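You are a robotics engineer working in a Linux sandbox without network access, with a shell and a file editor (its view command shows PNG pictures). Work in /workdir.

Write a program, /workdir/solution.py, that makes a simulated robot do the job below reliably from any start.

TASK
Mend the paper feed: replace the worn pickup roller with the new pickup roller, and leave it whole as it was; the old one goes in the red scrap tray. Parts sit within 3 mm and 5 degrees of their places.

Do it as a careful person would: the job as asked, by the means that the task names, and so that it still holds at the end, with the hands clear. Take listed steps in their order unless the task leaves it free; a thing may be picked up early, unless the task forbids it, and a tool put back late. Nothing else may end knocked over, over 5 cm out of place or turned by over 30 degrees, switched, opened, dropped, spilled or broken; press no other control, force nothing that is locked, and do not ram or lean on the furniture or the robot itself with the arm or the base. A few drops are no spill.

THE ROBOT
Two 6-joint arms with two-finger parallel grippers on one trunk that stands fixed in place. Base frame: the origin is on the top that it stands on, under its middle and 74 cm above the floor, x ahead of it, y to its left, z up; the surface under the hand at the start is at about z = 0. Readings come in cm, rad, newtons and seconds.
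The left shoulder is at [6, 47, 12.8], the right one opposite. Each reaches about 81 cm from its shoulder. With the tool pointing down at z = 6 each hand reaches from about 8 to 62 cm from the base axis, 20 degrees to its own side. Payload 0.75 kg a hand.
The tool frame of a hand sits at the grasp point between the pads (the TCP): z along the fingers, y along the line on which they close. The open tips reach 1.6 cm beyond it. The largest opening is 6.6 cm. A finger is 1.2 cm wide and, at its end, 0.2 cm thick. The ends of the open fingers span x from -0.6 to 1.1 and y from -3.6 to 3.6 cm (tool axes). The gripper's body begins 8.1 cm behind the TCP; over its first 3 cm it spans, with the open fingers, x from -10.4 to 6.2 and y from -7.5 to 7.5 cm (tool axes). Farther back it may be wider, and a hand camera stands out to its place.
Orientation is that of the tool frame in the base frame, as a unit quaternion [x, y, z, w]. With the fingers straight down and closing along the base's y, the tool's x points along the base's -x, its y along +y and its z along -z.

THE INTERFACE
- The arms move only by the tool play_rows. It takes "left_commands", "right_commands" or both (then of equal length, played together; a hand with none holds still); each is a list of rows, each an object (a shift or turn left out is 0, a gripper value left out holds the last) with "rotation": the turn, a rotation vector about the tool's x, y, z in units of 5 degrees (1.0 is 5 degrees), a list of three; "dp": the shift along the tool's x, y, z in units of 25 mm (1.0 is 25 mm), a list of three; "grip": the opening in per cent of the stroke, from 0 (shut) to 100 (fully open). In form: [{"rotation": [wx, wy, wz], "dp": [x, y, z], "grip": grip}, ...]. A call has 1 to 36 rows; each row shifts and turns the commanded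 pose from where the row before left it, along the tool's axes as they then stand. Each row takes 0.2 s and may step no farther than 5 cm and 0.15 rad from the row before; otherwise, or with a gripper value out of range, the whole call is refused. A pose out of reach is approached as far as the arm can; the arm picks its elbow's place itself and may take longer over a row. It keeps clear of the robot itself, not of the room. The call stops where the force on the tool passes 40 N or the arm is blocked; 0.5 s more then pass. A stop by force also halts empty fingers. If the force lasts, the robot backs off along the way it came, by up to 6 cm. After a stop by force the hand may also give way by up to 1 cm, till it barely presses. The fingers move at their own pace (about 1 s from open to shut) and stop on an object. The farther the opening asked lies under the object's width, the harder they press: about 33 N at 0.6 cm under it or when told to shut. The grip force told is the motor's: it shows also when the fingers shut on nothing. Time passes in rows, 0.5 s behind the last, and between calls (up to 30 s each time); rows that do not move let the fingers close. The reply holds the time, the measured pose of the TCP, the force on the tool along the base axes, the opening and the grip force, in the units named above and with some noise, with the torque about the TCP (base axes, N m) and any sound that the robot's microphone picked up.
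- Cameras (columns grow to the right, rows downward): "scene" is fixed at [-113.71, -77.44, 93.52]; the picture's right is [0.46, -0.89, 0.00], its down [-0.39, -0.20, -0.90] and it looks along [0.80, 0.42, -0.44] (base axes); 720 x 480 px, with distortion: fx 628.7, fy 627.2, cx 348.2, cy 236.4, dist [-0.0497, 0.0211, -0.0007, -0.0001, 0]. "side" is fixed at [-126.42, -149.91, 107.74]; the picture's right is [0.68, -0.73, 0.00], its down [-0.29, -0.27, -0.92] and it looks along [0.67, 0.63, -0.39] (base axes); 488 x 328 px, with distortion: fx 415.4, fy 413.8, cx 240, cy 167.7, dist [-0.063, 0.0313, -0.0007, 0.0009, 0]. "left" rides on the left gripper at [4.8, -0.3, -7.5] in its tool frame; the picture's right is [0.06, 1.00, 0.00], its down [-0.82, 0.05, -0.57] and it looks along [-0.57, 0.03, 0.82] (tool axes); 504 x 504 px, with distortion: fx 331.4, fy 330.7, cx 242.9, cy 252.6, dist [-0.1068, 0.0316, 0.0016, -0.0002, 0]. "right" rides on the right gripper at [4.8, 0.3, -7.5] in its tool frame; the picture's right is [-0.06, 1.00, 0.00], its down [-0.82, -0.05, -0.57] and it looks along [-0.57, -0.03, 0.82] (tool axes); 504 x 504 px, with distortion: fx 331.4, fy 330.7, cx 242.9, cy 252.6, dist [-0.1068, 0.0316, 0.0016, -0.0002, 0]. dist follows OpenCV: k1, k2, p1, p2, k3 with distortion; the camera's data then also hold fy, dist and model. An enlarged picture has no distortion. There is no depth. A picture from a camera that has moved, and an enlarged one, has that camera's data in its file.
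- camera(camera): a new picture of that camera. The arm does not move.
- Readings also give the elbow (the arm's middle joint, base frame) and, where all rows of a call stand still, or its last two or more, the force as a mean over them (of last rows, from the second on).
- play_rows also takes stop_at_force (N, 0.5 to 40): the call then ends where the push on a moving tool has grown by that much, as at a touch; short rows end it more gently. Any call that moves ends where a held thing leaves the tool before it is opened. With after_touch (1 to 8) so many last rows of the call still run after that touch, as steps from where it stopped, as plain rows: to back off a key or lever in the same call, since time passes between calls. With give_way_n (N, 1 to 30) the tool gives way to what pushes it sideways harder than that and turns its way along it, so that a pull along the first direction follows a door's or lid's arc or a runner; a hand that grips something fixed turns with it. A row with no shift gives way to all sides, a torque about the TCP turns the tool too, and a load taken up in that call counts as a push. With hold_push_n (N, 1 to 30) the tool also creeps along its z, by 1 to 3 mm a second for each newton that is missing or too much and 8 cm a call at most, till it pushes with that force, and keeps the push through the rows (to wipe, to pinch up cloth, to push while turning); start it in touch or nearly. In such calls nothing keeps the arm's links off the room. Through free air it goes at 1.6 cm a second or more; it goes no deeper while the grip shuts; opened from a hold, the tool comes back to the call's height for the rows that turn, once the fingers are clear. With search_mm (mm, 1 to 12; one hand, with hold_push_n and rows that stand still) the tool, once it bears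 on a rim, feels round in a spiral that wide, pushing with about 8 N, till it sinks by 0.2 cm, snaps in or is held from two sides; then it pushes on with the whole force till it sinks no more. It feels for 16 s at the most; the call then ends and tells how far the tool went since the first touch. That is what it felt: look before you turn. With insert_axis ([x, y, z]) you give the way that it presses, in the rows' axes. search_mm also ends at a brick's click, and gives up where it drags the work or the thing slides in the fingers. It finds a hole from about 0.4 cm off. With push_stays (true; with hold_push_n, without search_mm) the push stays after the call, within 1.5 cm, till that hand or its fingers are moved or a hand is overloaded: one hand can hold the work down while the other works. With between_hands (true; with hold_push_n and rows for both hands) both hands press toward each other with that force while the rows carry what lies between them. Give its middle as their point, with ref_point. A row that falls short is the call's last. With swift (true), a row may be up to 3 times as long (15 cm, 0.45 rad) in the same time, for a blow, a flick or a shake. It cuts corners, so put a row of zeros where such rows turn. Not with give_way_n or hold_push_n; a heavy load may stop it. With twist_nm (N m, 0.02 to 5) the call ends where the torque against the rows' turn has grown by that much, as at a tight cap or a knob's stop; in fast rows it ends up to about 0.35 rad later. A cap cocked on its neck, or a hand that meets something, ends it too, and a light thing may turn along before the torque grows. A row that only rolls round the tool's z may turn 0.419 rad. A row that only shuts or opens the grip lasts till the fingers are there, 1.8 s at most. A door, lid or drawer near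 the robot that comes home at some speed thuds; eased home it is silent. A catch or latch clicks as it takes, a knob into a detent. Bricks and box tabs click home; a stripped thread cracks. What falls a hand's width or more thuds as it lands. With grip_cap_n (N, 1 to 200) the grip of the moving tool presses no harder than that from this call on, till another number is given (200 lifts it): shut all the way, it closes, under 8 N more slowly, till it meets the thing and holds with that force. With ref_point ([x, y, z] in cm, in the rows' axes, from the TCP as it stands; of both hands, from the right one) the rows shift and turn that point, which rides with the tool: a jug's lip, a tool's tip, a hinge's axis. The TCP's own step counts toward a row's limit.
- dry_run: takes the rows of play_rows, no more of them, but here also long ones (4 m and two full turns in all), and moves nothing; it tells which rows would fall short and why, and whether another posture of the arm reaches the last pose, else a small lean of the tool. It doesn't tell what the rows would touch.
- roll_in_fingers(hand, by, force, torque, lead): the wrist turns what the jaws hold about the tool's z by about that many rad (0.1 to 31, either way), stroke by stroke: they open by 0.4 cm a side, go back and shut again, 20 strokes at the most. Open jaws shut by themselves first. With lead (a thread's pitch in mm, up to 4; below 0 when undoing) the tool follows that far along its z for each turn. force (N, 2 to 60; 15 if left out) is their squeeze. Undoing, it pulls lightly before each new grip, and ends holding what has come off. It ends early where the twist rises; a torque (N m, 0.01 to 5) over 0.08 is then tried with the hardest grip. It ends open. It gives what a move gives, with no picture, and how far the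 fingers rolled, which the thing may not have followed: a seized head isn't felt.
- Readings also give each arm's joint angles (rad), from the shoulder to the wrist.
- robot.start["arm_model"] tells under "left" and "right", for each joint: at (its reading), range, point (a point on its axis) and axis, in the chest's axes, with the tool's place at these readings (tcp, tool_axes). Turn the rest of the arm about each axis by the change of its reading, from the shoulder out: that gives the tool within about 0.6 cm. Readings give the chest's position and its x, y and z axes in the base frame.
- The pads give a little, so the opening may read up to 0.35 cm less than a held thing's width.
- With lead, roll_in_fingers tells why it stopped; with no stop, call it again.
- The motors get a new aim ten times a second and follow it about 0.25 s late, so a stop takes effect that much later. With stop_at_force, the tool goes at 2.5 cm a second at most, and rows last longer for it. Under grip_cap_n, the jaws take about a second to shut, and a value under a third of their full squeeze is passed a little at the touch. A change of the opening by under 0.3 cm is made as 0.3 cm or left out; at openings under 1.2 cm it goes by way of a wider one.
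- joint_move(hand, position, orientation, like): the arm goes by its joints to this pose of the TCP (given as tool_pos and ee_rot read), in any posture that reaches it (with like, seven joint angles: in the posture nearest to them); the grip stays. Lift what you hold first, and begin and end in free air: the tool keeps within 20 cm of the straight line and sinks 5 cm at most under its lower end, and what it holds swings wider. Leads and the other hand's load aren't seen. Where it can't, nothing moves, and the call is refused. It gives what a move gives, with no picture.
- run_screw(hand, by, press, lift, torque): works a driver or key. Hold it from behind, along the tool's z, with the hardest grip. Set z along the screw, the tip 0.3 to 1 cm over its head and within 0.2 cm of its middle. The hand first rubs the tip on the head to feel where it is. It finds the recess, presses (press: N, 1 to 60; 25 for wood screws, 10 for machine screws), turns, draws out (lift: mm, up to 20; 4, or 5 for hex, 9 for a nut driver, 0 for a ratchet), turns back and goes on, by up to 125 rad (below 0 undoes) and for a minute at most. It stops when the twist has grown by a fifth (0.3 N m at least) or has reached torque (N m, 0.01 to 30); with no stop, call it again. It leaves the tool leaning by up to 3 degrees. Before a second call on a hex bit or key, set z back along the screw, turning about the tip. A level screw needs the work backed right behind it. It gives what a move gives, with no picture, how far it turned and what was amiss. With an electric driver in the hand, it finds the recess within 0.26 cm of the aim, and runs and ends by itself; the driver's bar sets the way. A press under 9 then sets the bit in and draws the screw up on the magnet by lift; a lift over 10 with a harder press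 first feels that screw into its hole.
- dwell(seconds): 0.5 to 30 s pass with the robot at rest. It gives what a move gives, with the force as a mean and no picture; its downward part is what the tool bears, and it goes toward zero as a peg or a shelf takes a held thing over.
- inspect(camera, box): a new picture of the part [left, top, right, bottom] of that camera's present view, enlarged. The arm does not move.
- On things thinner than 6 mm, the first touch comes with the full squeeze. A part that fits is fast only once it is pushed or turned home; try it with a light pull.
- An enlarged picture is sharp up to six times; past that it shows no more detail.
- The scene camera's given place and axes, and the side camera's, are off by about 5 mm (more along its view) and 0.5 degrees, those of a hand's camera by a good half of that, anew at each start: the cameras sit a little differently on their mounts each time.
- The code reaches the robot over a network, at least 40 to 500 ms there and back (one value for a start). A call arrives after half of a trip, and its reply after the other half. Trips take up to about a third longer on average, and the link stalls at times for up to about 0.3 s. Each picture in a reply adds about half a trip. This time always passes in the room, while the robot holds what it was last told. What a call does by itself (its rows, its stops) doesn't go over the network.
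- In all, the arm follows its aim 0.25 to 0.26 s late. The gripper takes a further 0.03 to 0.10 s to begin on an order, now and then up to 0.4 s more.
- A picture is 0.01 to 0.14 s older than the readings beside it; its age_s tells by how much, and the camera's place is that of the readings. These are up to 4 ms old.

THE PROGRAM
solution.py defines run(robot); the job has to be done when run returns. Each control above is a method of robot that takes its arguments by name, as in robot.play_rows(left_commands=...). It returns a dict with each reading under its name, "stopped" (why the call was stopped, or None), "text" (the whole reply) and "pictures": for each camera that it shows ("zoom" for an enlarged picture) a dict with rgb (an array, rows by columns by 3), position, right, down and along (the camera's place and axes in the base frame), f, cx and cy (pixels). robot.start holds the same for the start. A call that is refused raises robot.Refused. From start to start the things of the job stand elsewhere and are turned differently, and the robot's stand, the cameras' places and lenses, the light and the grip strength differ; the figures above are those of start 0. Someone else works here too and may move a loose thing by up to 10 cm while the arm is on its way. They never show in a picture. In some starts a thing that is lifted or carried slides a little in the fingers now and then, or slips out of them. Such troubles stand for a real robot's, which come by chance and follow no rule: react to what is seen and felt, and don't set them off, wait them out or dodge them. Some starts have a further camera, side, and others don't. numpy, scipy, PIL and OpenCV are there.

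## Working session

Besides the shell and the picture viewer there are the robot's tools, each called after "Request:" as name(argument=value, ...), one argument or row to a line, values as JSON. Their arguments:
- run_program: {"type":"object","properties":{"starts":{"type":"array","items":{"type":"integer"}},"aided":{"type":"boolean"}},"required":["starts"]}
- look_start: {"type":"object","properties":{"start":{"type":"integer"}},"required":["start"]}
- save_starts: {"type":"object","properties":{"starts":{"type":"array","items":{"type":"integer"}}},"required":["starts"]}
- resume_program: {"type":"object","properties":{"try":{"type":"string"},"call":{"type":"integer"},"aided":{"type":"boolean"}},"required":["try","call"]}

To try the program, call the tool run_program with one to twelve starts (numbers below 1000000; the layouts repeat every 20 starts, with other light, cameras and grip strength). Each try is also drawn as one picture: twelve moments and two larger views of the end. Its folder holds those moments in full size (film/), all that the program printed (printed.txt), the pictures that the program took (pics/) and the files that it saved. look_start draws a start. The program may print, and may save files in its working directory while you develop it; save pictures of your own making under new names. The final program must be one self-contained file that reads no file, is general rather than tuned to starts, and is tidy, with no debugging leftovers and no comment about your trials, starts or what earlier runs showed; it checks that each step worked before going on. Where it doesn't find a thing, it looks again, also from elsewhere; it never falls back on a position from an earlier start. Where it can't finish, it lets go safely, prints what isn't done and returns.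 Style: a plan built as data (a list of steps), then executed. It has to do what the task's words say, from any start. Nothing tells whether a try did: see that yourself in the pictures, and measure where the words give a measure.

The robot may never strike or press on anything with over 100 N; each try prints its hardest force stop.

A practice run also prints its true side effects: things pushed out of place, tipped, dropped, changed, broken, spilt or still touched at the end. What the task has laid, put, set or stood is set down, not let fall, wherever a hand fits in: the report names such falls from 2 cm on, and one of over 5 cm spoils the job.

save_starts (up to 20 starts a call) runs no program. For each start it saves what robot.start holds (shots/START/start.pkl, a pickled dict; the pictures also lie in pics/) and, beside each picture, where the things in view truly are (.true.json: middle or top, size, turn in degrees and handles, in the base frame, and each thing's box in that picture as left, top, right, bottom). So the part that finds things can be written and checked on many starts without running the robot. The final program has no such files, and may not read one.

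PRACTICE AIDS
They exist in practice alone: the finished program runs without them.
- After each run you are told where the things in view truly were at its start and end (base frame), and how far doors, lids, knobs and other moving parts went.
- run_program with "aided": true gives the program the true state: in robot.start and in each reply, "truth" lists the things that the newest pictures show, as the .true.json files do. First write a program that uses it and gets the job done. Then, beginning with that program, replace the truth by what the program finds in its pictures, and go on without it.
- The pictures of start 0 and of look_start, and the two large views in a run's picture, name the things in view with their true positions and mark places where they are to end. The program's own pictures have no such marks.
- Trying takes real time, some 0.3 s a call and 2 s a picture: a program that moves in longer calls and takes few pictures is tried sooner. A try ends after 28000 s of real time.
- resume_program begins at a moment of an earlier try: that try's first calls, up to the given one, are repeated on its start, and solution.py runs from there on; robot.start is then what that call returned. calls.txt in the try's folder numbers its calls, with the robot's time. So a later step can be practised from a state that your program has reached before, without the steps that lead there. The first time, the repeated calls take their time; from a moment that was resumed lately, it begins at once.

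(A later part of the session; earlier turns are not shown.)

View /workdir/runs/025_start71630/film.png

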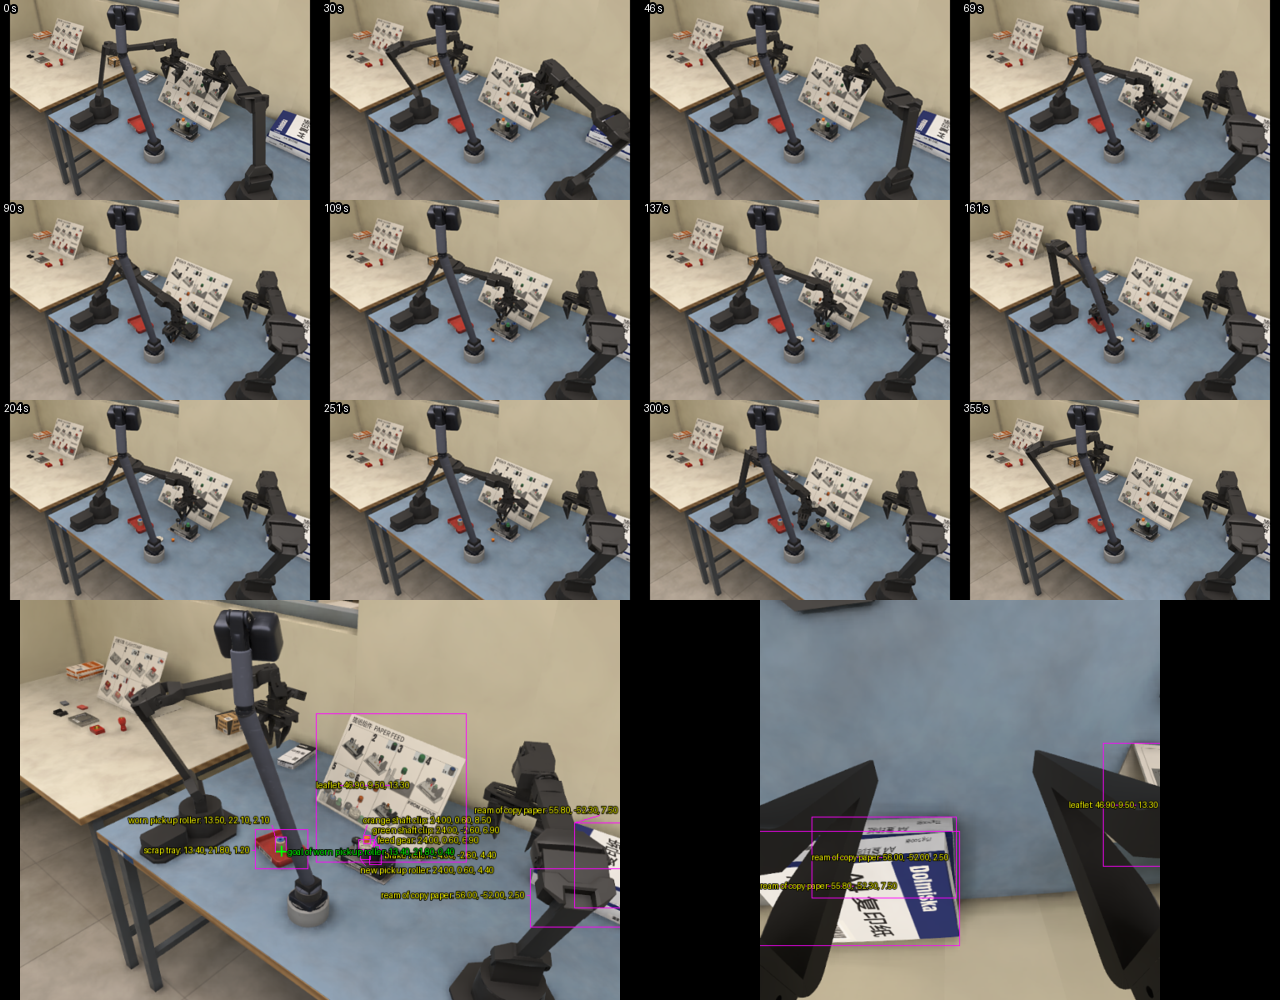

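Request:
run_program(
  starts=[80012,81113,82214,83315,84416,85517,86618,87719,88832,89953,90114,91237],
)

```text
start 80012: the program ran to its end; ended at 446 s after 293 calls; force stops 0; side effects: none; picture: runs/026_start80012/film.png
truly, at the start (base frame, cm): brake roller middle [19.0, -17.6, 4.4], turned -90.0 degrees; new pickup roller middle [27.0, -8.6, 1.7], turned -77.0 degrees; feed gear middle [19.0, -14.4, 6.9], turned -90.0 degrees; green shaft clip middle [19.0, -17.5, 6.9], turned -90.0 degrees; orange shaft clip middle [19.0, -14.4, 8.5], turned -90.0 degrees; worn pickup roller middle [19.0, -14.4, 4.4], turned -90.0 degrees; red scrap tray top [17.6, 3.3, 0.4], turned -68.0 degrees; leaflet middle [43.8, -9.6, 13.3], turned -85.0 degrees; box of gel pens middle [53.0, 41.0, 1.3], turned -82.0 degrees
truly, at the end (base frame, cm): brake roller middle [19.0, -17.6, 4.4], turned -90.0 degrees; new pickup roller middle [19.0, -14.4, 4.4], turned 11.0 degrees; feed gear middle [18.0, -30.7, 0.8], turned 149.0 degrees; green shaft clip middle [19.0, -17.5, 6.9], turned -90.0 degrees; orange shaft clip middle [13.9, -28.8, 0.7], turned -91.0 degrees; worn pickup roller middle [17.8, 3.2, 2.1], turned -101.0 degrees; red scrap tray top [17.6, 3.3, 0.4], turned -68.0 degrees; leaflet middle [43.8, -9.6, 13.3], turned -85.0 degrees; box of gel pens middle [53.0, 41.0, 1.3], turned -82.0 degrees; scrap tray middle [17.6, 3.3, 1.2], turned -68.0 degrees; ream of copy paper middle [50.8, -67.3, 7.5], turned 2.0 degrees
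put the gear back: the gear is not where it was
put the gear back: the gear is not where it was
put the gear back: something is in the way of the gear
put the gear back: something is in the way of the gear
put the gear back: something is in the way of the gear
Not done: put the gear back; put the clip back and press it home; take the hands away.

start 81113: the program ran to its end; ended at 268 s after 277 calls; force stops 0; side effects: none; picture: runs/026_start81113/film.png
truly, at the start (base frame, cm): brake roller middle [19.0, -17.6, 4.4], turned -90.0 degrees; new pickup roller middle [28.6, -22.9, 1.7], turned 37.0 degrees; feed gear middle [19.0, -14.4, 6.9], turned -90.0 degrees; green shaft clip middle [19.0, -17.6, 6.9], turned -90.0 degrees; orange shaft clip middle [19.0, -14.4, 8.5], turned -90.0 degrees; worn pickup roller middle [19.0, -14.4, 4.4], turned -90.0 degrees; red scrap tray top [13.8, 7.6, 0.4], turned -66.0 degrees; box of gel pens middle [53.0, 41.0, 1.3], turned -82.0 degrees; leaflet middle [44.1, -16.1, 13.3], turned -89.0 degrees; box of label rolls middle [55.0, 80.0, 3.1], turned -97.0 degrees
truly, at the end (base frame, cm): brake roller middle [19.0, -17.6, 4.4], turned -90.0 degrees; new pickup roller middle [19.0, -14.4, 4.4], turned 52.0 degrees; feed gear middle [19.0, -14.4, 6.9], turned -104.0 degrees; green shaft clip middle [19.0, -17.6, 6.9], turned -90.0 degrees; orange shaft clip middle [19.0, -14.4, 8.5], turned -93.0 degrees; worn pickup roller middle [13.9, 7.6, 2.1], turned -90.0 degrees; red scrap tray top [13.8, 7.6, 0.4], turned -66.0 degrees; leaflet middle [44.1, -16.1, 13.3], turned -89.0 degrees; box of gel pens middle [53.0, 41.0, 1.3], turned -82.0 degrees; scrap tray middle [13.8, 7.6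, 1.2], turned -66.0 degrees
The paper feed is mended.

start 82214: the program ran to its end; ended at 334 s after 302 calls; force stops 0; side effects: none; picture: runs/026_start82214/film.png
truly, at the start (base frame, cm): brake roller middle [29.0, -2.6, 4.4], turned -90.0 degrees; new pickup roller middle [15.4, -14.4, 1.7], turned 112.0 degrees; feed gear middle [29.0, 0.6, 6.9], turned -90.0 degrees; green shaft clip middle [29.0, -2.6, 6.9], turned -90.0 degrees; orange shaft clip middle [29.0, 0.6, 8.5], turned -90.0 degrees; worn pickup roller middle [29.0, 0.6, 4.4], turned -90.0 degrees; red scrap tray top [15.2, 0.2, 0.4], turned 113.0 degrees; scrap tray middle [15.2, 0.2, 1.2], turned 113.0 degrees; leaflet middle [57.7, 14.0, 13.3], turned -102.0 degrees
truly, at the end (base frame, cm): brake roller middle [29.0, -2.6, 4.4], turned -90.0 degrees; new pickup roller middle [29.0, 0.6, 4.4], turned 112.0 degrees; feed gear middle [29.0, 0.6, 6.9], turned -88.0 degrees; green shaft clip middle [29.0, -2.6, 6.9], turned -90.0 degrees; orange shaft clip middle [29.0, 0.6, 8.5], turned -89.0 degrees; worn pickup roller middle [15.2, 0.7, 2.1], turned -87.0 degrees; red scrap tray top [15.2, 0.1, 0.4], turned 113.0 degrees; leaflet middle [57.7, 14.0, 13.3], turned -102.0 degrees; ream of copy paper middle [60.8, -52.3, 7.5], turned 2.0 degrees; scrap tray middle [15.2, 0.1, 1.2], turned 113.0 degrees
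The paper feed is mended.

start 83315: the program ran to its end; ended at 338 s after 338 calls; force stops 0; side effects: none; picture: runs/026_start83315/film.png
truly, at the start (base frame, cm): brake roller middle [34.0, -7.6, 4.4], turned -90.0 degrees; new pickup roller middle [26.3, -18.3, 1.7], turned -35.0 degrees; feed gear middle [34.0, -4.4, 6.9], turned -90.0 degrees; green shaft clip middle [34.0, -7.6, 6.9], turned -90.0 degrees; orange shaft clip middle [34.0, -4.4, 8.5], turned -90.0 degrees; worn pickup roller middle [34.0, -4.4, 4.4], turned -90.0 degrees; red scrap tray top [28.9, 16.6, 0.4], turned -72.0 degrees; scrap tray middle [28.9, 16.6, 1.2], turned -72.0 degrees; leaflet middle [56.9, 5.5, 13.3], turned -79.0 degrees
truly, at the end (base frame, cm): brake roller middle [34.0, -7.6, 4.4], turned -90.0 degrees; new pickup roller middle [34.0, -4.4, 4.4], turned -34.0 degrees; feed gear middle [34.0, -4.4, 6.9], turned -90.0 degrees; green shaft clip middle [34.0, -7.6, 6.9], turned -90.0 degrees; orange shaft clip middle [34.0, -4.4, 8.5], turned -89.0 degrees; worn pickup roller middle [29.0, 16.8, 2.1], turned -90.0 degrees; red scrap tray top [28.9, 16.6, 0.4], turned -72.0 degrees; scrap tray middle [28.9, 16.6, 1.2], turned -72.0 degrees
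The paper feed is mended.

start 84416: the program ran to its end; ended at 339 s after 349 calls; force stops 0; side effects: none; picture: runs/026_start84416/film.png
truly, at the start (base frame, cm): brake roller middle [29.0, -7.6, 4.4], turned -90.0 degrees; new pickup roller middle [24.7, -22.4, 1.7], turned -139.0 degrees; feed gear middle [29.0, -4.4, 6.9], turned -90.0 degrees; green shaft clip middle [29.0, -7.5, 6.9], turned -90.0 degrees; orange shaft clip middle [29.0, -4.4, 8.5], turned -90.0 degrees; worn pickup roller middle [29.0, -4.4, 4.4], turned -90.0 degrees; red scrap tray top [23.8, 17.4, 0.4], turned -89.0 degrees; leaflet middle [55.1, 2.8, 13.3], turned -92.0 degrees; scrap tray middle [23.8, 17.4, 1.2], turned -89.0 degrees
truly, at the end (base frame, cm): brake roller middle [29.0, -7.6, 4.4], turned -90.0 degrees; new pickup roller middle [29.0, -4.4, 4.4], turned -139.0 degrees; feed gear middle [29.0, -4.4, 6.9], turned -91.0 degrees; green shaft clip middle [29.0, -7.5, 6.9], turned -90.0 degrees; orange shaft clip middle [29.0, -4.4, 8.5], turned -91.0 degrees; worn pickup roller middle [23.8, 19.0, 2.1], turned -91.0 degrees; red scrap tray top [23.7, 17.5, 0.4], turned -89.0 degrees; scrap tray middle [23.7, 17.5, 1.2], turned -89.0 degrees
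The paper feed is mended.

start 85517: the program ran to its end; ended at 377 s after 346 calls; force stops 0; side effects: none; picture: runs/026_start85517/film.png
truly, at the start (base frame, cm): brake roller middle [29.0, -12.6, 4.4], turned -90.0 degrees; new pickup roller middle [17.4, -18.8, 1.7], turned -111.0 degrees; feed gear middle [29.0, -9.4, 6.9], turned -90.0 degrees; green shaft clip middle [29.0, -12.6, 6.9], turned -90.0 degrees; orange shaft clip middle [29.0, -9.4, 8.5], turned -90.0 degrees; worn pickup roller middle [29.0, -9.4, 4.4], turned -90.0 degrees; red scrap tray top [34.5, 10.9, 0.4], turned -79.0 degrees; scrap tray middle [34.5, 10.9, 1.2], turned -79.0 degrees; leaflet middle [54.1, -15.9, 13.3], turned -94.0 degrees; ream of copy paper middle [60.8, -62.3, 7.5], turned 2.0 degrees; ream of copy paper middle [61.0, -62.0, 2.5], turned -2.0 degrees
truly, at the end (base frame, cm): brake roller middle [29.0, -12.6, 4.4], turned -90.0 degrees; new pickup roller middle [29.0, -9.4, 4.4], turned -111.0 degrees; feed gear middle [29.0, -9.4, 6.9], turned -90.0 degrees; green shaft clip middle [29.0, -12.6, 6.9], turned -90.0 degrees; orange shaft clip middle [29.0, -9.4, 8.5], turned -90.0 degrees; worn pickup roller middle [34.2, 12.1, 2.1], turned -123.0 degrees; red scrap tray top [34.5, 10.9, 0.4], turned -79.0 degrees; scrap tray middle [34.5, 10.9, 1.2], turned -79.0 degrees; leaflet middle [54.1, -15.9, 13.3], turned -94.0 degrees
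The paper feed is mended.

start 86618: the program ran to its end; ended at 295 s after 300 calls; force stops 0; side effects: none; picture: runs/026_start86618/film.png
truly, at the start (base frame, cm): brake roller middle [34.0, -2.6, 4.4], turned -90.0 degrees; new pickup roller middle [27.8, 5.8, 1.7], turned 88.0 degrees; feed gear middle [34.0, 0.6, 6.9], turned -90.0 degrees; green shaft clip middle [34.0, -2.6, 6.9], turned -90.0 degrees; orange shaft clip middle [34.0, 0.6, 8.5], turned -90.0 degrees; worn pickup roller middle [34.0, 0.6, 4.4], turned -90.0 degrees; red scrap tray top [33.4, 18.3, 0.4], turned -100.0 degrees; scrap tray middle [33.4, 18.3, 1.2], turned -100.0 degrees; leaflet middle [53.1, -11.9, 13.3], turned -95.0 degrees
truly, at the end (base frame, cm): brake roller middle [34.0, -2.6, 4.4], turned -90.0 degrees; new pickup roller middle [34.0, 0.6, 4.4], turned 11.0 degrees; feed gear middle [34.0, 0.6, 6.9], turned -91.0 degrees; green shaft clip middle [34.0, -2.6, 6.9], turned -90.0 degrees; orange shaft clip middle [34.0, 0.6, 8.5], turned -89.0 degrees; worn pickup roller middle [33.5, 18.7, 2.1], turned -90.0 degrees; red scrap tray top [33.3, 18.3, 0.4], turned -100.0 degrees; scrap tray middle [33.3, 18.3, 1.2], turned -100.0 degrees; leaflet middle [53.1, -11.9, 13.3], turned -95.0 degrees
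The paper feed is mended.

start 87719: the program ran to its end; ended at 432 s after 398 calls; force stops 0; side effects: none; picture: runs/026_start87719/film.png
truly, at the start (base frame, cm): brake roller middle [34.0, 2.4, 4.4], turned -90.0 degrees; new pickup roller middle [30.7, -16.2, 1.7], turned 49.0 degrees; feed gear middle [34.0, 5.6, 6.9], turned -90.0 degrees; green shaft clip middle [34.0, 2.4, 6.9], turned -90.0 degrees; orange shaft clip middle [34.0, 5.6, 8.5], turned -90.0 degrees; worn pickup roller middle [34.0, 5.6, 4.4], turned -90.0 degrees; red scrap tray top [34.9, 29.9, 0.4], turned -123.0 degrees; scrap tray middle [34.9, 29.9, 1.2], turned -123.0 degrees; leaflet middle [61.3, 6.9, 13.3], turned -108.0 degrees
truly, at the end (base frame, cm): brake roller middle [34.0, 2.4, 4.4], turned -90.0 degrees; new pickup roller middle [34.0, 5.6, 4.4], turned 50.0 degrees; feed gear middle [34.0, 5.6, 6.9], turned -87.0 degrees; green shaft clip middle [34.0, 2.4, 6.9], turned -90.0 degrees; orange shaft clip middle [34.0, 5.6, 8.5], turned -96.0 degrees; worn pickup roller middle [35.0, 29.8, 2.1], turned -84.0 degrees; red scrap tray top [34.9, 29.9, 0.4], turned -123.0 degrees; scrap tray middle [34.9, 29.9, 1.2], turned -123.0 degrees
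The paper feed is mended.

start 88832: the program ran to its end; ended at 316 s after 276 calls; force stops 0; side effects: none; picture: runs/026_start88832/film.png
truly, at the start (base frame, cm): brake roller middle [19.0, -17.6, 4.4], turned -90.0 degrees; new pickup roller middle [27.0, -8.6, 1.7], turned -77.0 degrees; feed gear middle [19.0, -14.4, 6.9], turned -90.0 degrees; green shaft clip middle [19.0, -17.5, 6.9], turned -90.0 degrees; orange shaft clip middle [19.0, -14.4, 8.5], turned -90.0 degrees; worn pickup roller middle [19.0, -14.4, 4.4], turned -90.0 degrees; red scrap tray top [17.6, 3.3, 0.4], turned -68.0 degrees; box of gel pens middle [53.0, 41.0, 1.3], turned -82.0 degrees; leaflet middle [43.8, -9.6, 13.3], turned -85.0 degrees
truly, at the end (base frame, cm): brake roller middle [19.0, -17.6, 4.4], turned -90.0 degrees; new pickup roller middle [19.0, -14.4, 4.4], turned 10.0 degrees; feed gear middle [19.0, -14.4, 6.9], turned -92.0 degrees; green shaft clip middle [19.0, -17.5, 6.9], turned -90.0 degrees; orange shaft clip middle [19.0, -14.4, 8.5], turned -94.0 degrees; worn pickup roller middle [17.5, 3.3, 2.1], turned -93.0 degrees; red scrap tray top [17.6, 3.4, 0.4], turned -68.0 degrees; leaflet middle [43.8, -9.6, 13.3], turned -85.0 degrees; box of gel pens middle [53.0, 41.0, 1.3], turned -82.0 degrees; scrap tray middle [17.6, 3.4, 1.2], turned -68.0 degrees; ream of copy paper middle [50.8, -67.3, 7.5], turned 2.0 degrees
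The paper feed is mended.

start 89953: the program ran to its end; ended at 351 s after 291 calls; force stops 0; side effects: none; picture: runs/026_start89953/film.png
truly, at the start (base frame, cm): brake roller middle [19.0, -17.6, 4.4], turned -90.0 degrees; new pickup roller middle [28.6, -22.9, 1.7], turned 37.0 degrees; feed gear middle [19.0, -14.4, 6.9], turned -90.0 degrees; green shaft clip middle [19.0, -17.6, 6.9], turned -90.0 degrees; orange shaft clip middle [19.0, -14.4, 8.5], turned -90.0 degrees; worn pickup roller middle [19.0, -14.4, 4.4], turned -90.0 degrees; red scrap tray top [13.8, 7.6, 0.4], turned -66.0 degrees; box of gel pens middle [53.0, 41.0, 1.3], turned -82.0 degrees; leaflet middle [44.1, -16.1, 13.3], turned -89.0 degrees; ream of copy paper middle [50.8, -67.3, 7.5], turned 2.0 degrees
truly, at the end (base frame, cm): brake roller middle [19.0, -17.6, 4.4], turned -90.0 degrees; new pickup roller middle [19.0, -14.4, 4.4], turned 52.0 degrees; feed gear middle [19.0, -14.4, 6.9], turned -91.0 degrees; green shaft clip middle [19.0, -17.6, 6.9], turned -90.0 degrees; orange shaft clip middle [19.0, -14.4, 8.5], turned -90.0 degrees; worn pickup roller middle [14.0, 7.7, 2.1], turned -90.0 degrees; red scrap tray top [13.8, 7.6, 0.4], turned -66.0 degrees; leaflet middle [44.1, -16.1, 13.3], turned -89.0 degrees; box of gel pens middle [53.0, 41.0, 1.3], turned -82.0 degrees; scrap tray middle [13.8, 7.6, 1.2], turned -66.0 degrees
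put the gear back: the gear is not where it was
The paper feed is mended.

start 90114: the program ran to its end; ended at 365 s after 297 calls; force stops 0; side effects: none; picture: runs/026_start90114/film.png
truly, at the start (base frame, cm): brake roller middle [29.0, -2.6, 4.4], turned -90.0 degrees; new pickup roller middle [15.4, -14.4, 1.7], turned 112.0 degrees; feed gear middle [29.0, 0.6, 6.9], turned -90.0 degrees; green shaft clip middle [29.0, -2.6, 6.9], turned -90.0 degrees; orange shaft clip middle [29.0, 0.6, 8.5], turned -90.0 degrees; worn pickup roller middle [29.0, 0.6, 4.4], turned -90.0 degrees; red scrap tray top [15.2, 0.2, 0.4], turned 113.0 degrees; leaflet middle [57.7, 14.0, 13.3], turned -102.0 degrees; scrap tray middle [15.2, 0.2, 1.2], turned 113.0 degrees
truly, at the end (base frame, cm): brake roller middle [29.0, -2.6, 4.4], turned -90.0 degrees; new pickup roller middle [29.0, 0.6, 4.4], turned 112.0 degrees; feed gear middle [29.0, 0.6, 6.9], turned -90.0 degrees; green shaft clip middle [29.0, -2.6, 6.9], turned -90.0 degrees; orange shaft clip middle [29.0, 0.6, 8.5], turned -90.0 degrees; worn pickup roller middle [15.2, 0.5, 2.1], turned -89.0 degrees; red scrap tray top [15.2, 0.1, 0.4], turned 113.0 degrees; leaflet middle [57.7, 14.0, 13.3], turned -102.0 degrees; ream of copy paper middle [60.8, -52.3, 7.5], turned 2.0 degrees; scrap tray middle [15.2, 0.1, 1.2], turned 113.0 degrees
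The paper feed is mended.

start 91237: the program ran to its end; ended at 404 s after 354 calls; force stops 0; side effects: none; picture: runs/026_start91237/film.png
truly, at the start (base frame, cm): brake roller middle [29.0, -12.6, 4.4], turned -90.0 degrees; new pickup roller middle [17.4, -18.8, 1.7], turned -111.0 degrees; feed gear middle [29.0, -9.4, 6.9], turned -90.0 degrees; green shaft clip middle [29.0, -12.6, 6.9], turned -90.0 degrees; orange shaft clip middle [29.0, -9.4, 8.5], turned -90.0 degrees; worn pickup roller middle [29.0, -9.4, 4.4], turned -90.0 degrees; red scrap tray top [34.5, 10.9, 0.4], turned -79.0 degrees; scrap tray middle [34.5, 10.9, 1.2], turned -79.0 degrees; leaflet middle [54.1, -15.9, 13.3], turned -94.0 degrees
truly, at the end (base frame, cm): brake roller middle [29.0, -12.6, 4.4], turned -90.0 degrees; new pickup roller middle [29.0, -9.4, 4.4], turned -110.0 degrees; feed gear middle [29.0, -9.4, 6.9], turned -91.0 degrees; green shaft clip middle [29.0, -12.6, 6.9], turned -90.0 degrees; orange shaft clip middle [29.0, -9.4, 8.5], turned -90.0 degrees; worn pickup roller middle [34.7, 11.3, 2.1], turned 168.0 degrees; red scrap tray top [34.5, 10.9, 0.4], turned -79.0 degrees; scrap tray middle [34.5, 10.9, 1.2], turned -79.0 degrees; leaflet middle [54.1, -15.9, 13.3], turned -94.0 degrees
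The paper feed is mended.
```

View /workdir/runs/026_start80012/film.png

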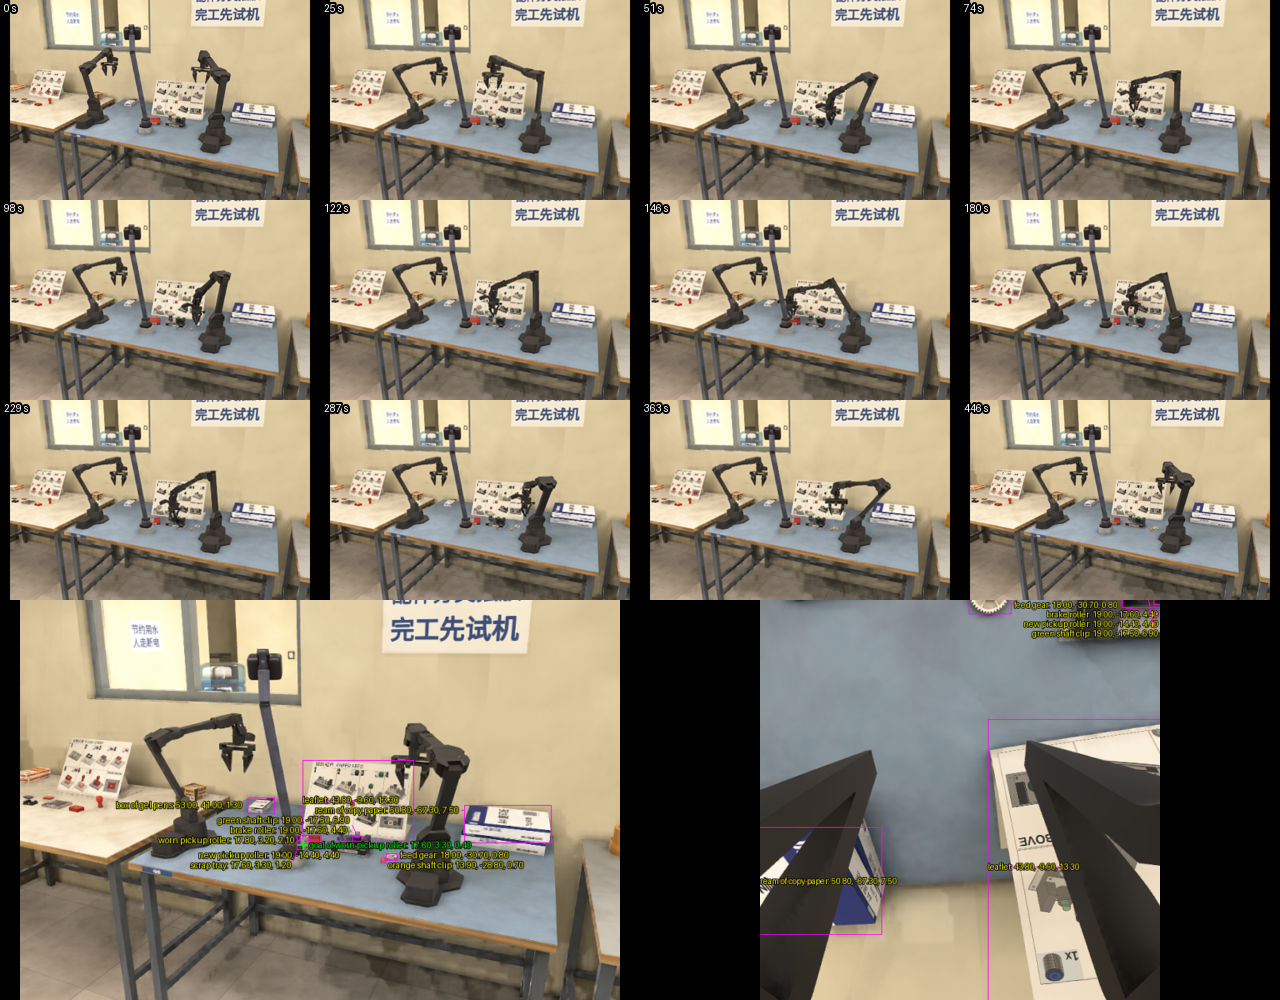

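```bash
cd /workdir && wc -l src/* && cat build.sh && ls runs/026_start80012 && ls runs/026_start80012/pics | tail -60 && tail -70 runs/026_start80012/calls.txt | cut -c1-200
```

```text
  224 src/a_geometry.py
  150 src/b_vision.py
  167 src/c_models.py
  314 src/d_arm.py
   94 src/e_find.py
  624 src/f_job.py
   42 src/g_run.py
   20 src/x_inject.py
   25 src/x_tip.py
   62 src/y_aided.py
   74 src/z_dev.py
 1796 total
#!/bin/bash
cd /workdir/src
MAIN="a_geometry.py b_vision.py c_models.py d_arm.py e_find.py f_job.py g_run.py"
case $1 in
dev) cat $MAIN z_dev.py > ../solution.py;;
inject) cat $MAIN z_dev.py x_inject.py > ../solution.py;;
tip) cat $MAIN z_dev.py x_tip.py > ../solution.py;;
final) cat $MAIN > ../solution.py;;
esac
cd ..; python3 -c "import solution"
calls.txt
film
film.png
pics
printed.txt
solution.py
227_zoom.json
227_zoom.png
229_right.json
229_right.png
230_zoom.json
230_zoom.png
232_right.json
232_right.png
233_zoom.json
233_zoom.png
237_right.json
237_right.png
238_zoom.json
238_zoom.png
243_right.json
243_right.png
244_zoom.json
244_zoom.png
251_zoom.json
251_zoom.png
254_right.json
254_right.png
255_zoom.json
255_zoom.png
276_right.json
276_right.png
277_zoom.json
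277_zoom.png
279_right.json
279_right.png
280_zoom.json
280_zoom.png
283_right.json
283_right.png
284_zoom.json
284_zoom.png
287_right.json
287_right.png
288_zoom.json
288_zoom.png
295_right.json
295_right.png
296_zoom.json
296_zoom.png
304_right.json
304_right.png
305_zoom.json
305_zoom.png
311_right.json
311_right.png
312_zoom.json
312_zoom.png
320_right.json
320_right.png
321_zoom.json
321_zoom.png
327_right.json
327_right.png
328_zoom.json
328_zoom.png
224 335.1 s play_rows
225 336.2 s play_rows
226 337.3 s play_rows
227 338.4 s play_rows
228 339.5 s play_rows
229 340.6 s play_rows
230 341.8 s play_rows
231 342.9 s play_rows
232 344.0 s play_rows
233 345.1 s play_rows
234 346.4 s play_rows
235 348.6 s play_rows
236 351.1 s play_rows
237 354.4 s play_rows
238 354.8 s camera
239 357.5 s inspect
240 359.9 s play_rows
241 360.3 s camera
242 363.0 s inspect
243 367.0 s play_rows
244 367.4 s camera
245 370.0 s inspect
246 372.4 s play_rows
247 375.8 s play_rows
248 376.2 s camera
249 376.9 s inspect
250 378.4 s play_rows
251 379.5 s play_rows
252 380.6 s play_rows
253 381.9 s play_rows
254 383.0 s play_rows
255 383.4 s camera
256 384.1 s inspect
257 385.5 s play_rows
258 386.7 s play_rows
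259 387.8 s play_rows
260 392.6 s play_rows
261 393.9 s play_rows
262 395.1 s play_rows
263 400.5 s play_rows
264 400.9 s camera
265 401.6 s inspect
266 403.0 s play_rows
267 404.1 s play_rows
268 405.5 s play_rows
269 406.6 s play_rows
270 407.0 s camera
271 407.7 s inspect
272 409.1 s play_rows
273 410.2 s play_rows
274 411.4 s play_rows
275 416.1 s play_rows
276 417.4 s play_rows
277 418.9 s play_rows
278 424.2 s play_rows
279 424.7 s camera
280 425.4 s inspect
281 427.0 s play_rows
282 428.2 s play_rows
283 429.4 s play_rows
284 430.4 s play_rows
285 430.9 s camera
286 431.6 s inspect
287 433.0 s play_rows
288 434.1 s play_rows
289 435.2 s play_rows
290 440.0 s play_rows
291 441.3 s play_rows
292 442.9 s play_rows
293 446.3 s play_rows
```

```bash
cd /workdir && cat src/a_geometry.py src/b_vision.py
```

```text
"""Mend the paper feed: swap the worn pickup roller for the new one and rebuild the shaft.

Lengths are in cm, angles in rad unless named as degrees, forces in N. Poses are 4 x 4 matrices.
"""
from dataclasses import dataclass

import cv2
import numpy as np
from scipy.spatial.transform import Rotation

# ---------------------------------------------------------------- geometry

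UP = np.array([0., 0., 1.])


def pose(rotation=None, position=(0, 0, 0)):
    T = np.eye(4)
    T[:3, 3] = position
    if rotation is not None:
        T[:3, :3] = rotation
    return T


def inv(T):
    return pose(T[:3, :3].T, -T[:3, :3].T @ T[:3, 3])


def apply(T, points):
    return np.asarray(points, float) @ T[:3, :3].T + T[:3, 3]


def norm(v):
    return np.linalg.norm(v, axis=-1)


def normed(v):
    return v / np.maximum(np.linalg.norm(v, axis=-1, keepdims=True), 1e-9)


def between(values, low, high):
    return (values > low) & (values < high)


def wrapped(angle):
    return (angle + np.pi) % (2 * np.pi) - np.pi


def turn(vector):
    return Rotation.from_rotvec(vector).as_matrix()


def rotvec(T):
    return Rotation.from_matrix(T[:3, :3]).as_rotvec()


def nudge(d):
    return pose(turn(d[3:]), d[:3])


def twist(T):
    return np.r_[T[:3, 3], rotvec(T)]


def nearest_rotation(columns):
    u, _, vt = np.linalg.svd(np.array(columns, float).T)
    return u @ vt


def align(a, b):
    """The smallest rotation that takes the direction a to the direction b."""
    axis = np.cross(a, b)
    return turn(normed(axis) * np.arctan2(norm(axis), np.dot(a, b)))


def raised(T, height):
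    return pose(position=height * UP) @ T


def circle(radius, height=0., count=24):
    angles = np.arange(count) * 2 * np.pi / count
    return np.c_[radius * np.cos(angles), radius * np.sin(angles), np.full(count, height)]


def tilt(T):
    """The angle between a pose's z and the z of the frame that it is given in, in degrees."""
    return np.degrees(np.arccos(np.clip(T[2, 2], -1, 1)))


def pointing_down(yaw, lean=0.):
    """Tool axes for fingers down, turned by yaw degrees and leaning back by lean degrees."""
    return turn(np.radians(yaw) * UP) @ turn([0, np.radians(lean), 0]) @ np.diag([-1., 1., -1.])


def way_between(start, goal, swing):
    """Close-set tool poses on a straight line that swing about the vertical, with the fingers down between its ends."""
    leans = [rotvec(align(-UP, T[:3, 2])) for T in (start, goal)]
    first, last = (turn(-lean) @ T[:3, :3] for lean, T in zip(leans, (start, goal)))
    shift, leans = goal[:3, 3] - start[:3, 3], [first.T @ leans[0], last.T @ leans[1]]
    count = int(max(norm(shift[:2]) / 2, abs(swing) / 0.15, norm(leans).sum() / 0.15)) + 1

    def at(k):
        lean = sum(lean * max(0, 1 - 0.15 * steps / (norm(lean) + 1e-9)) for lean, steps in zip(leans, (k, count - k)))
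        return pose(turn(k / count * swing * UP) @ first @ turn(lean), start[:3, 3] + k / count * shift)

    return [start, *map(at, range(1, count)), goal]


# ---------------------------------------------------------------- solids
# A solid's cue is the mix of picture channels that falls from inside to outside across its outline.
# A solid without a cue only hides things and stands in the way.

LIGHT, BLUE, GREEN = np.eye(3)
DARK, WARM = -LIGHT, -BLUE
ORANGE, BEIGE, SLATE = normed(np.array([[0, -1, -0.35], [0, -0.5, 0.9], [-1, -0.7, 0]]))


class Solid:
    fillet = 0.     # the radius of its edges
    rough = 0.      # how far its true outline strays from the modelled one

    def hides(self, points, eye, pad):
        """Which of the points it hides from the eye."""
        ways = eye - points
        enter, leave = self.span(points, np.where(np.abs(ways) < 1e-9, 1e-9, ways), pad)
        return (leave > np.maximum(enter + 1e-4, 0.01)) & (enter < 1)


class Line(Solid):
    """A mere piece of outline, which hides nothing."""

    def hides(self, points, eye, pad):
        return np.zeros(len(points), bool)


class Box(Solid):
    def __init__(self, x, y, z, cue=None, fillet=0.):
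        self.low, self.high = np.array([x, y, z], float).T
        self.cue, self.fillet = cue, fillet

    def outline(self, eye, step):
        low, high, axes = self.low + self.fillet, self.high - self.fillet, np.eye(3)
        for k in range(3):
            i, j = (k + 1) % 3, (k + 2) % 3
            n = max(1, int((high[k] - low[k]) / step))
            for si, sj in ((1, 1), (1, -1), (-1, 1), (-1, -1)):
                points = np.zeros((n, 3))
                points[:, k] = low[k] + (np.arange(n) + 0.5) / n * (high[k] - low[k])
                points[:, i], points[:, j] = (high if si > 0 else low)[i], (high if sj > 0 else low)[j]
                if (si * (eye[i] - points[0, i]) > 0) != (sj * (eye[j] - points[0, j]) > 0):
                    yield points, np.tile(axes[k], (n, 1)), np.tile(si * axes[i] + sj * axes[j], (n, 1))

    def span(self, starts, ways, pad):
        a, b = (self.low - pad - starts) / ways, (self.high + pad - starts) / ways
        return np.minimum(a, b).max(1), np.maximum(a, b).min(1)

    def distance(self, points):
        out = np.maximum(self.low - points, points - self.high)
        return norm(np.maximum(out, 0)) + np.minimum(out.max(1), 0)


class Drum(Solid):
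    def __init__(self, radius, z, cue=None, fillet=0., at=(0, 0), rough=0.):
        self.radius, self.z, self.at = radius, z, np.array(at, float)
        self.cue, self.fillet, self.rough = cue, fillet, rough

    def rim(self, step):
        outward = circle(1, count=max(14, int(3 * np.pi * self.radius / step)))
        return outward, np.cross(UP, outward)

    def outline(self, eye, step):
        radius, low, high = self.radius - self.fillet, self.z[0] + self.fillet, self.z[1] - self.fillet
        outward, along = self.rim(step)
        for z, sign in ((high, 1), (low, -1)):
            points = np.r_[self.at, z] + radius * outward
            on = (np.sum((eye - points) * outward, 1) > 0) != (sign * (eye[2] - z) > 0)
            yield points[on], along[on], outward[on] + sign * UP
        to_eye = eye[:2] - self.at
        if norm(to_eye) > 1.5 * radius:
            n = max(1, int(1.5 * (high - low) / step))
            for sign in (-1, 1):
                angle = np.arctan2(to_eye[1], to_eye[0]) + sign * np.arccos(radius / norm(to_eye))
                side = np.array([np.cos(angle), np.sin(angle), 0])
                points = np.r_[self.at, low] + radius * side + np.outer((np.arange(n) + 0.5) / n, (high - low) * UP)
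                yield points, np.tile(UP, (n, 1)), np.tile(side, (n, 1))

    def span(self, starts, ways, pad):
        off = starts[:, :2] - self.at
        a, b = np.sum(ways[:, :2] ** 2, 1), np.sum(off * ways[:, :2], 1)
        square = b * b - a * (np.sum(off * off, 1) - (self.radius + pad) ** 2)
        root = np.sqrt(np.maximum(square, 0))
        ends = (np.array(self.z)[:, None] - starts[:, 2]) / ways[:, 2]
        return (np.maximum((-b - root) / a, ends.min(0)),
                np.where(square > 0, np.minimum((-b + root) / a, ends.max(0)), -1))

    def distance(self, points):
        out = np.c_[norm(points[:, :2] - self.at) - self.radius,
                    np.maximum(self.z[0] - points[:, 2], points[:, 2] - self.z[1])]
        return norm(np.maximum(out, 0)) + np.minimum(out.max(1), 0)


class Ring(Line, Drum):
    """A circle drawn on a face that looks up (facing 1) or down (facing -1)."""

    def __init__(self, radius, z, cue, at=(0, 0), facing=1):
        super().__init__(radius, (z, z), cue, 0., at)
        self.facing = facing

    def outline(self, eye, step):
        if self.facing * (eye[2] - self.z[0]) > 0:
            outward, along = self.rim(step)
            yield np.r_[self.at, self.z[0]] + self.radius * outward, along, outward


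class Edge(Line):
    def __init__(self, start, end, outward, cue, count):
        self.start, self.way, self.outward = np.array(start, float), np.subtract(end, start), np.array(outward, float)
        self.cue, self.count = cue, count

    def outline(self, eye, step):
        n = self.count
        yield (self.start + np.outer(np.arange(1, n + 1) / (n + 1), self.way),
               np.tile(normed(self.way), (n, 1)), np.tile(self.outward, (n, 1)))


# ---------------------------------------------------------------- pictures

class View:
    """One picture with its lens. `blind` marks the pixels that the fingers cover."""

    def __init__(self, picture):
        self.rgb = np.asarray(picture['rgb'])
        self.size = np.array(self.rgb.shape[1::-1])
        self.told = pose(nearest_rotation([picture[k] for k in ('right', 'down', 'along')]), picture['position'])
        self.focal = np.array([picture['f'], picture.get('fy') or picture['f']], float)
        self.centre = np.array([picture['cx'], picture['cy']], float)
        self.dist = np.zeros(5) if picture.get('dist') is None else np.array(picture['dist'], float)
        self.blind = np.zeros(self.rgb.shape[:2], bool)
        self._tones = {}

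    def pixels(self, points):
        """Where points of the camera's frame fall in the picture."""
        points = np.atleast_2d(points)
        x, y = (points[:, :2] / np.maximum(points[:, 2:], 1e-3)).T
        k1, k2, p1, p2, k3 = self.dist
        r2 = np.minimum(x * x + y * y, 3.0)
        gain = 1 + r2 * (k1 + r2 * (k2 + r2 * k3))
        return np.c_[x * gain + 2 * p1 * x * y + p2 * (r2 + 2 * x * x),
                     y * gain + p1 * (r2 + 2 * y * y) + 2 * p2 * x * y] * self.focal + self.centre

    def rays(self, pixels):
        lens = np.array([[self.focal[0], 0, self.centre[0]], [0, self.focal[1], self.centre[1]], [0, 0, 1]])
        xy = cv2.undistortPoints(np.asarray(pixels, float).reshape(-1, 1, 2), lens, self.dist).reshape(-1, 2)
        return np.c_[xy, np.ones(len(xy))]

    def sees(self, points):
        """Which points of the camera's frame lie in the picture, clear of the fingers."""
        pixels = self.pixels(points)
        column, row = np.clip(pixels, 0, self.size - 1).astype(int).T
        inside = np.all((pixels > 3) & (pixels < self.size - 4), 1)
        return (np.atleast_2d(points)[:, 2] > 1) & inside & ~self.blind[row, column]

    def tone(self, blur):
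        """The picture as the channels light, blue and green."""
        if blur not in self._tones:
            red, green, blue = np.moveaxis(cv2.GaussianBlur(self.rgb.astype(np.float32), (0, 0), blur), 2, 0)
            mean = (red + green + blue) / 3
            self._tones[blur] = np.dstack([mean / 128, 1.5 * (blue - red) / (mean + 40),
                                           (2 * green - red - blue) / (mean + 40)])
        return self._tones[blur]

    def table_tint(self):
        """The tint of the table, which is the bluest of the large surfaces."""
        tones = self.tone(2.0).reshape(-1, 3)
        tones = tones[tones[:, 0] > 0.55]
        level = np.percentile(tones[:, 1], 85)
        return np.median(tones[np.abs(tones[:, 1] - level) < 0.08], 0) * [0, 1, 1]


def contour(view, solids, T, others=(), step=0.2):
    """The visible outline of solids at the pose T in the camera.

    It is given as points, with their pixels, outward normals in the picture, cues and roughness in pixels.
    """
    eye, none = inv(T)[:3, 3], np.zeros((0, 3))
    pieces = [(none, none, none, none, np.zeros(0, int))]
    for k, solid in enumerate(solids):
        for points, along, outward in solid.outline(eye, step) if solid.cue is not None else ():
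            normal = normed(np.cross(along, points - eye))
            normal *= np.where(np.sum(normal * outward, 1) < 0, -1, 1)[:, None]
            pieces.append((points + solid.fillet * normal, along, normal,
                           np.tile(solid.cue, (len(points), 1)), np.full(len(points), k)))
    points, along, normal, cue, owner = (np.concatenate(column) for column in zip(*pieces))
    keep = view.sees(apply(T, points))
    beside = points + 0.03 * normal
    for k, solid in enumerate(solids):
        pad = 0. if isinstance(solid, Box) and not solid.fillet else 0.06
        keep &= (owner == k) | ~solid.hides(beside + 0.02 * UP, eye, pad)
        if solid.cue is not None:
            keep &= (owner == k) | (cue @ solid.cue < 0.99) | ~solid.hides(beside, 2 * points - eye, 0.06)
    for place, group in others:
        local = apply(inv(place) @ T, points)
        for solid in group:
            keep &= ~solid.hides(local, inv(place)[:3, 3], 0.12)
    points, along, normal, cue = points[keep], along[keep], normal[keep], cue[keep]
    pixels = view.pixels(apply(T, points))
    across = normed(view.pixels(apply(T, points + 0.01 * along)) - pixels)[:, ::-1] * [1, -1]
    across *= np.where(np.sum(across * (view.pixels(apply(T, points + 0.01 * normal)) - pixels), 1) < 0, -1, 1)[:, None]
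    rough = np.array([solid.rough for solid in solids])[owner[keep]] * view.focal[0] / norm(points - eye)
    return points, pixels, across, cue, rough


def find_edges(view, pixels, across, cue, rough, reach):
    """How far along each normal its cue steps down, and how clear the step is (0 to 1)."""
    blur = 1.0 if reach < 7 else 2.0
    reach = reach + rough[:, None]
    count = int(np.ceil(2 * reach.max() / blur)) + 3
    offsets = np.arange(-count, count + 1) * blur / 2
    profile = 0
    for aside in (-1.5 * blur, 0, 1.5 * blur):
        at = (pixels + aside * across[:, ::-1] * [-1, 1])[:, None] + across[:, None] * offsets[None, :, None]
        at = at.astype(np.float32)
        tones = cv2.remap(view.tone(blur), at[..., 0], at[..., 1], cv2.INTER_LINEAR, borderMode=cv2.BORDER_REPLICATE)
        profile = profile + np.einsum('ijk,ik->ij', tones, cue) / 3
    fall, offsets = profile[:, :-4] - profile[:, 4:], offsets[3:-3]
    before, here, after = fall[:, :-2], fall[:, 1:-1], fall[:, 2:]
    peak = (here >= before) & (here > after) & (here > 0.035) & (np.abs(offsets) < reach + blur / 2)
    score = np.where(peak, np.sqrt(np.clip(here, 0, 0.4)) * np.exp(-0.7 * (offsets / reach) ** 2), 0)
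    best = np.arange(len(score)), score.argmax(1)
    a, b, c = before[best], here[best], after[best]
    fine = np.clip(0.5 * (a - c) / np.minimum(a - 2 * b + c, -1e-9), -1, 1) * blur / 2
    return offsets[best[1]] + fine, np.where(score.max(1) > 0, np.clip(b / 0.15, 0, 1), 0)


@dataclass
class Fit:
    pose: np.ndarray
    share: float            # the part of the outline that lies on edges of the picture
    count: int              # the number of the outline's points
    information: np.ndarray

    @property
    def support(self):
        """The points that speak for the fit, less those against it."""
        return self.count * (2 * self.share - 1)


def track(view, solids, T, spread, reach, pivot=(0, 0, 0), others=(), step=0.2):
    """Pull the solids' pose T in the camera onto the picture's edges, searching `reach` pixels at first.

    `spread` tells how far T may be off along and about the solids' own axes.
    """
    centre, first, stiffness = pose(position=pivot), T, np.diag(1 / np.square(spread))
    reaches = [3, 2.5]
    while reaches[0] < reach:
        reaches.insert(0, min(reach, reaches[0] * 1.5))
    for reach in reaches:
        points, pixels, across, cue, rough = contour(view, solids, T, others, step)
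        if len(points) < 8:
            return Fit(T, 0., 1, stiffness)
        offset, clear = find_edges(view, pixels, across, cue, rough, reach)
        target = pixels + across * offset[:, None]
        for part in (0.5, 0.35, 0.25, 0.2):
            now = view.pixels(apply(T, points))
            miss = np.sum((target - now) * across, 1)
            moved = [view.pixels(apply(T @ centre @ nudge(1e-4 * e), points - pivot)) for e in np.eye(6)]
            slope = np.sum((np.array(moved) - now) * across, 2).T / 1e-4
            scale = np.maximum(max(0.7, reach * part), rough / 2)
            weight = clear / (1 + (miss / scale) ** 2) ** 2 / (2 * scale) ** 2
            information = slope.T @ (slope * weight[:, None]) + stiffness
            pull = slope.T @ (weight * miss) - stiffness @ twist(inv(first @ centre) @ T @ centre)
            T = T @ centre @ nudge(np.linalg.solve(information, pull)) @ inv(centre)
    return Fit(T, np.mean((np.abs(miss) < 1.5 + rough) & (clear > 0)), len(points), information)
```

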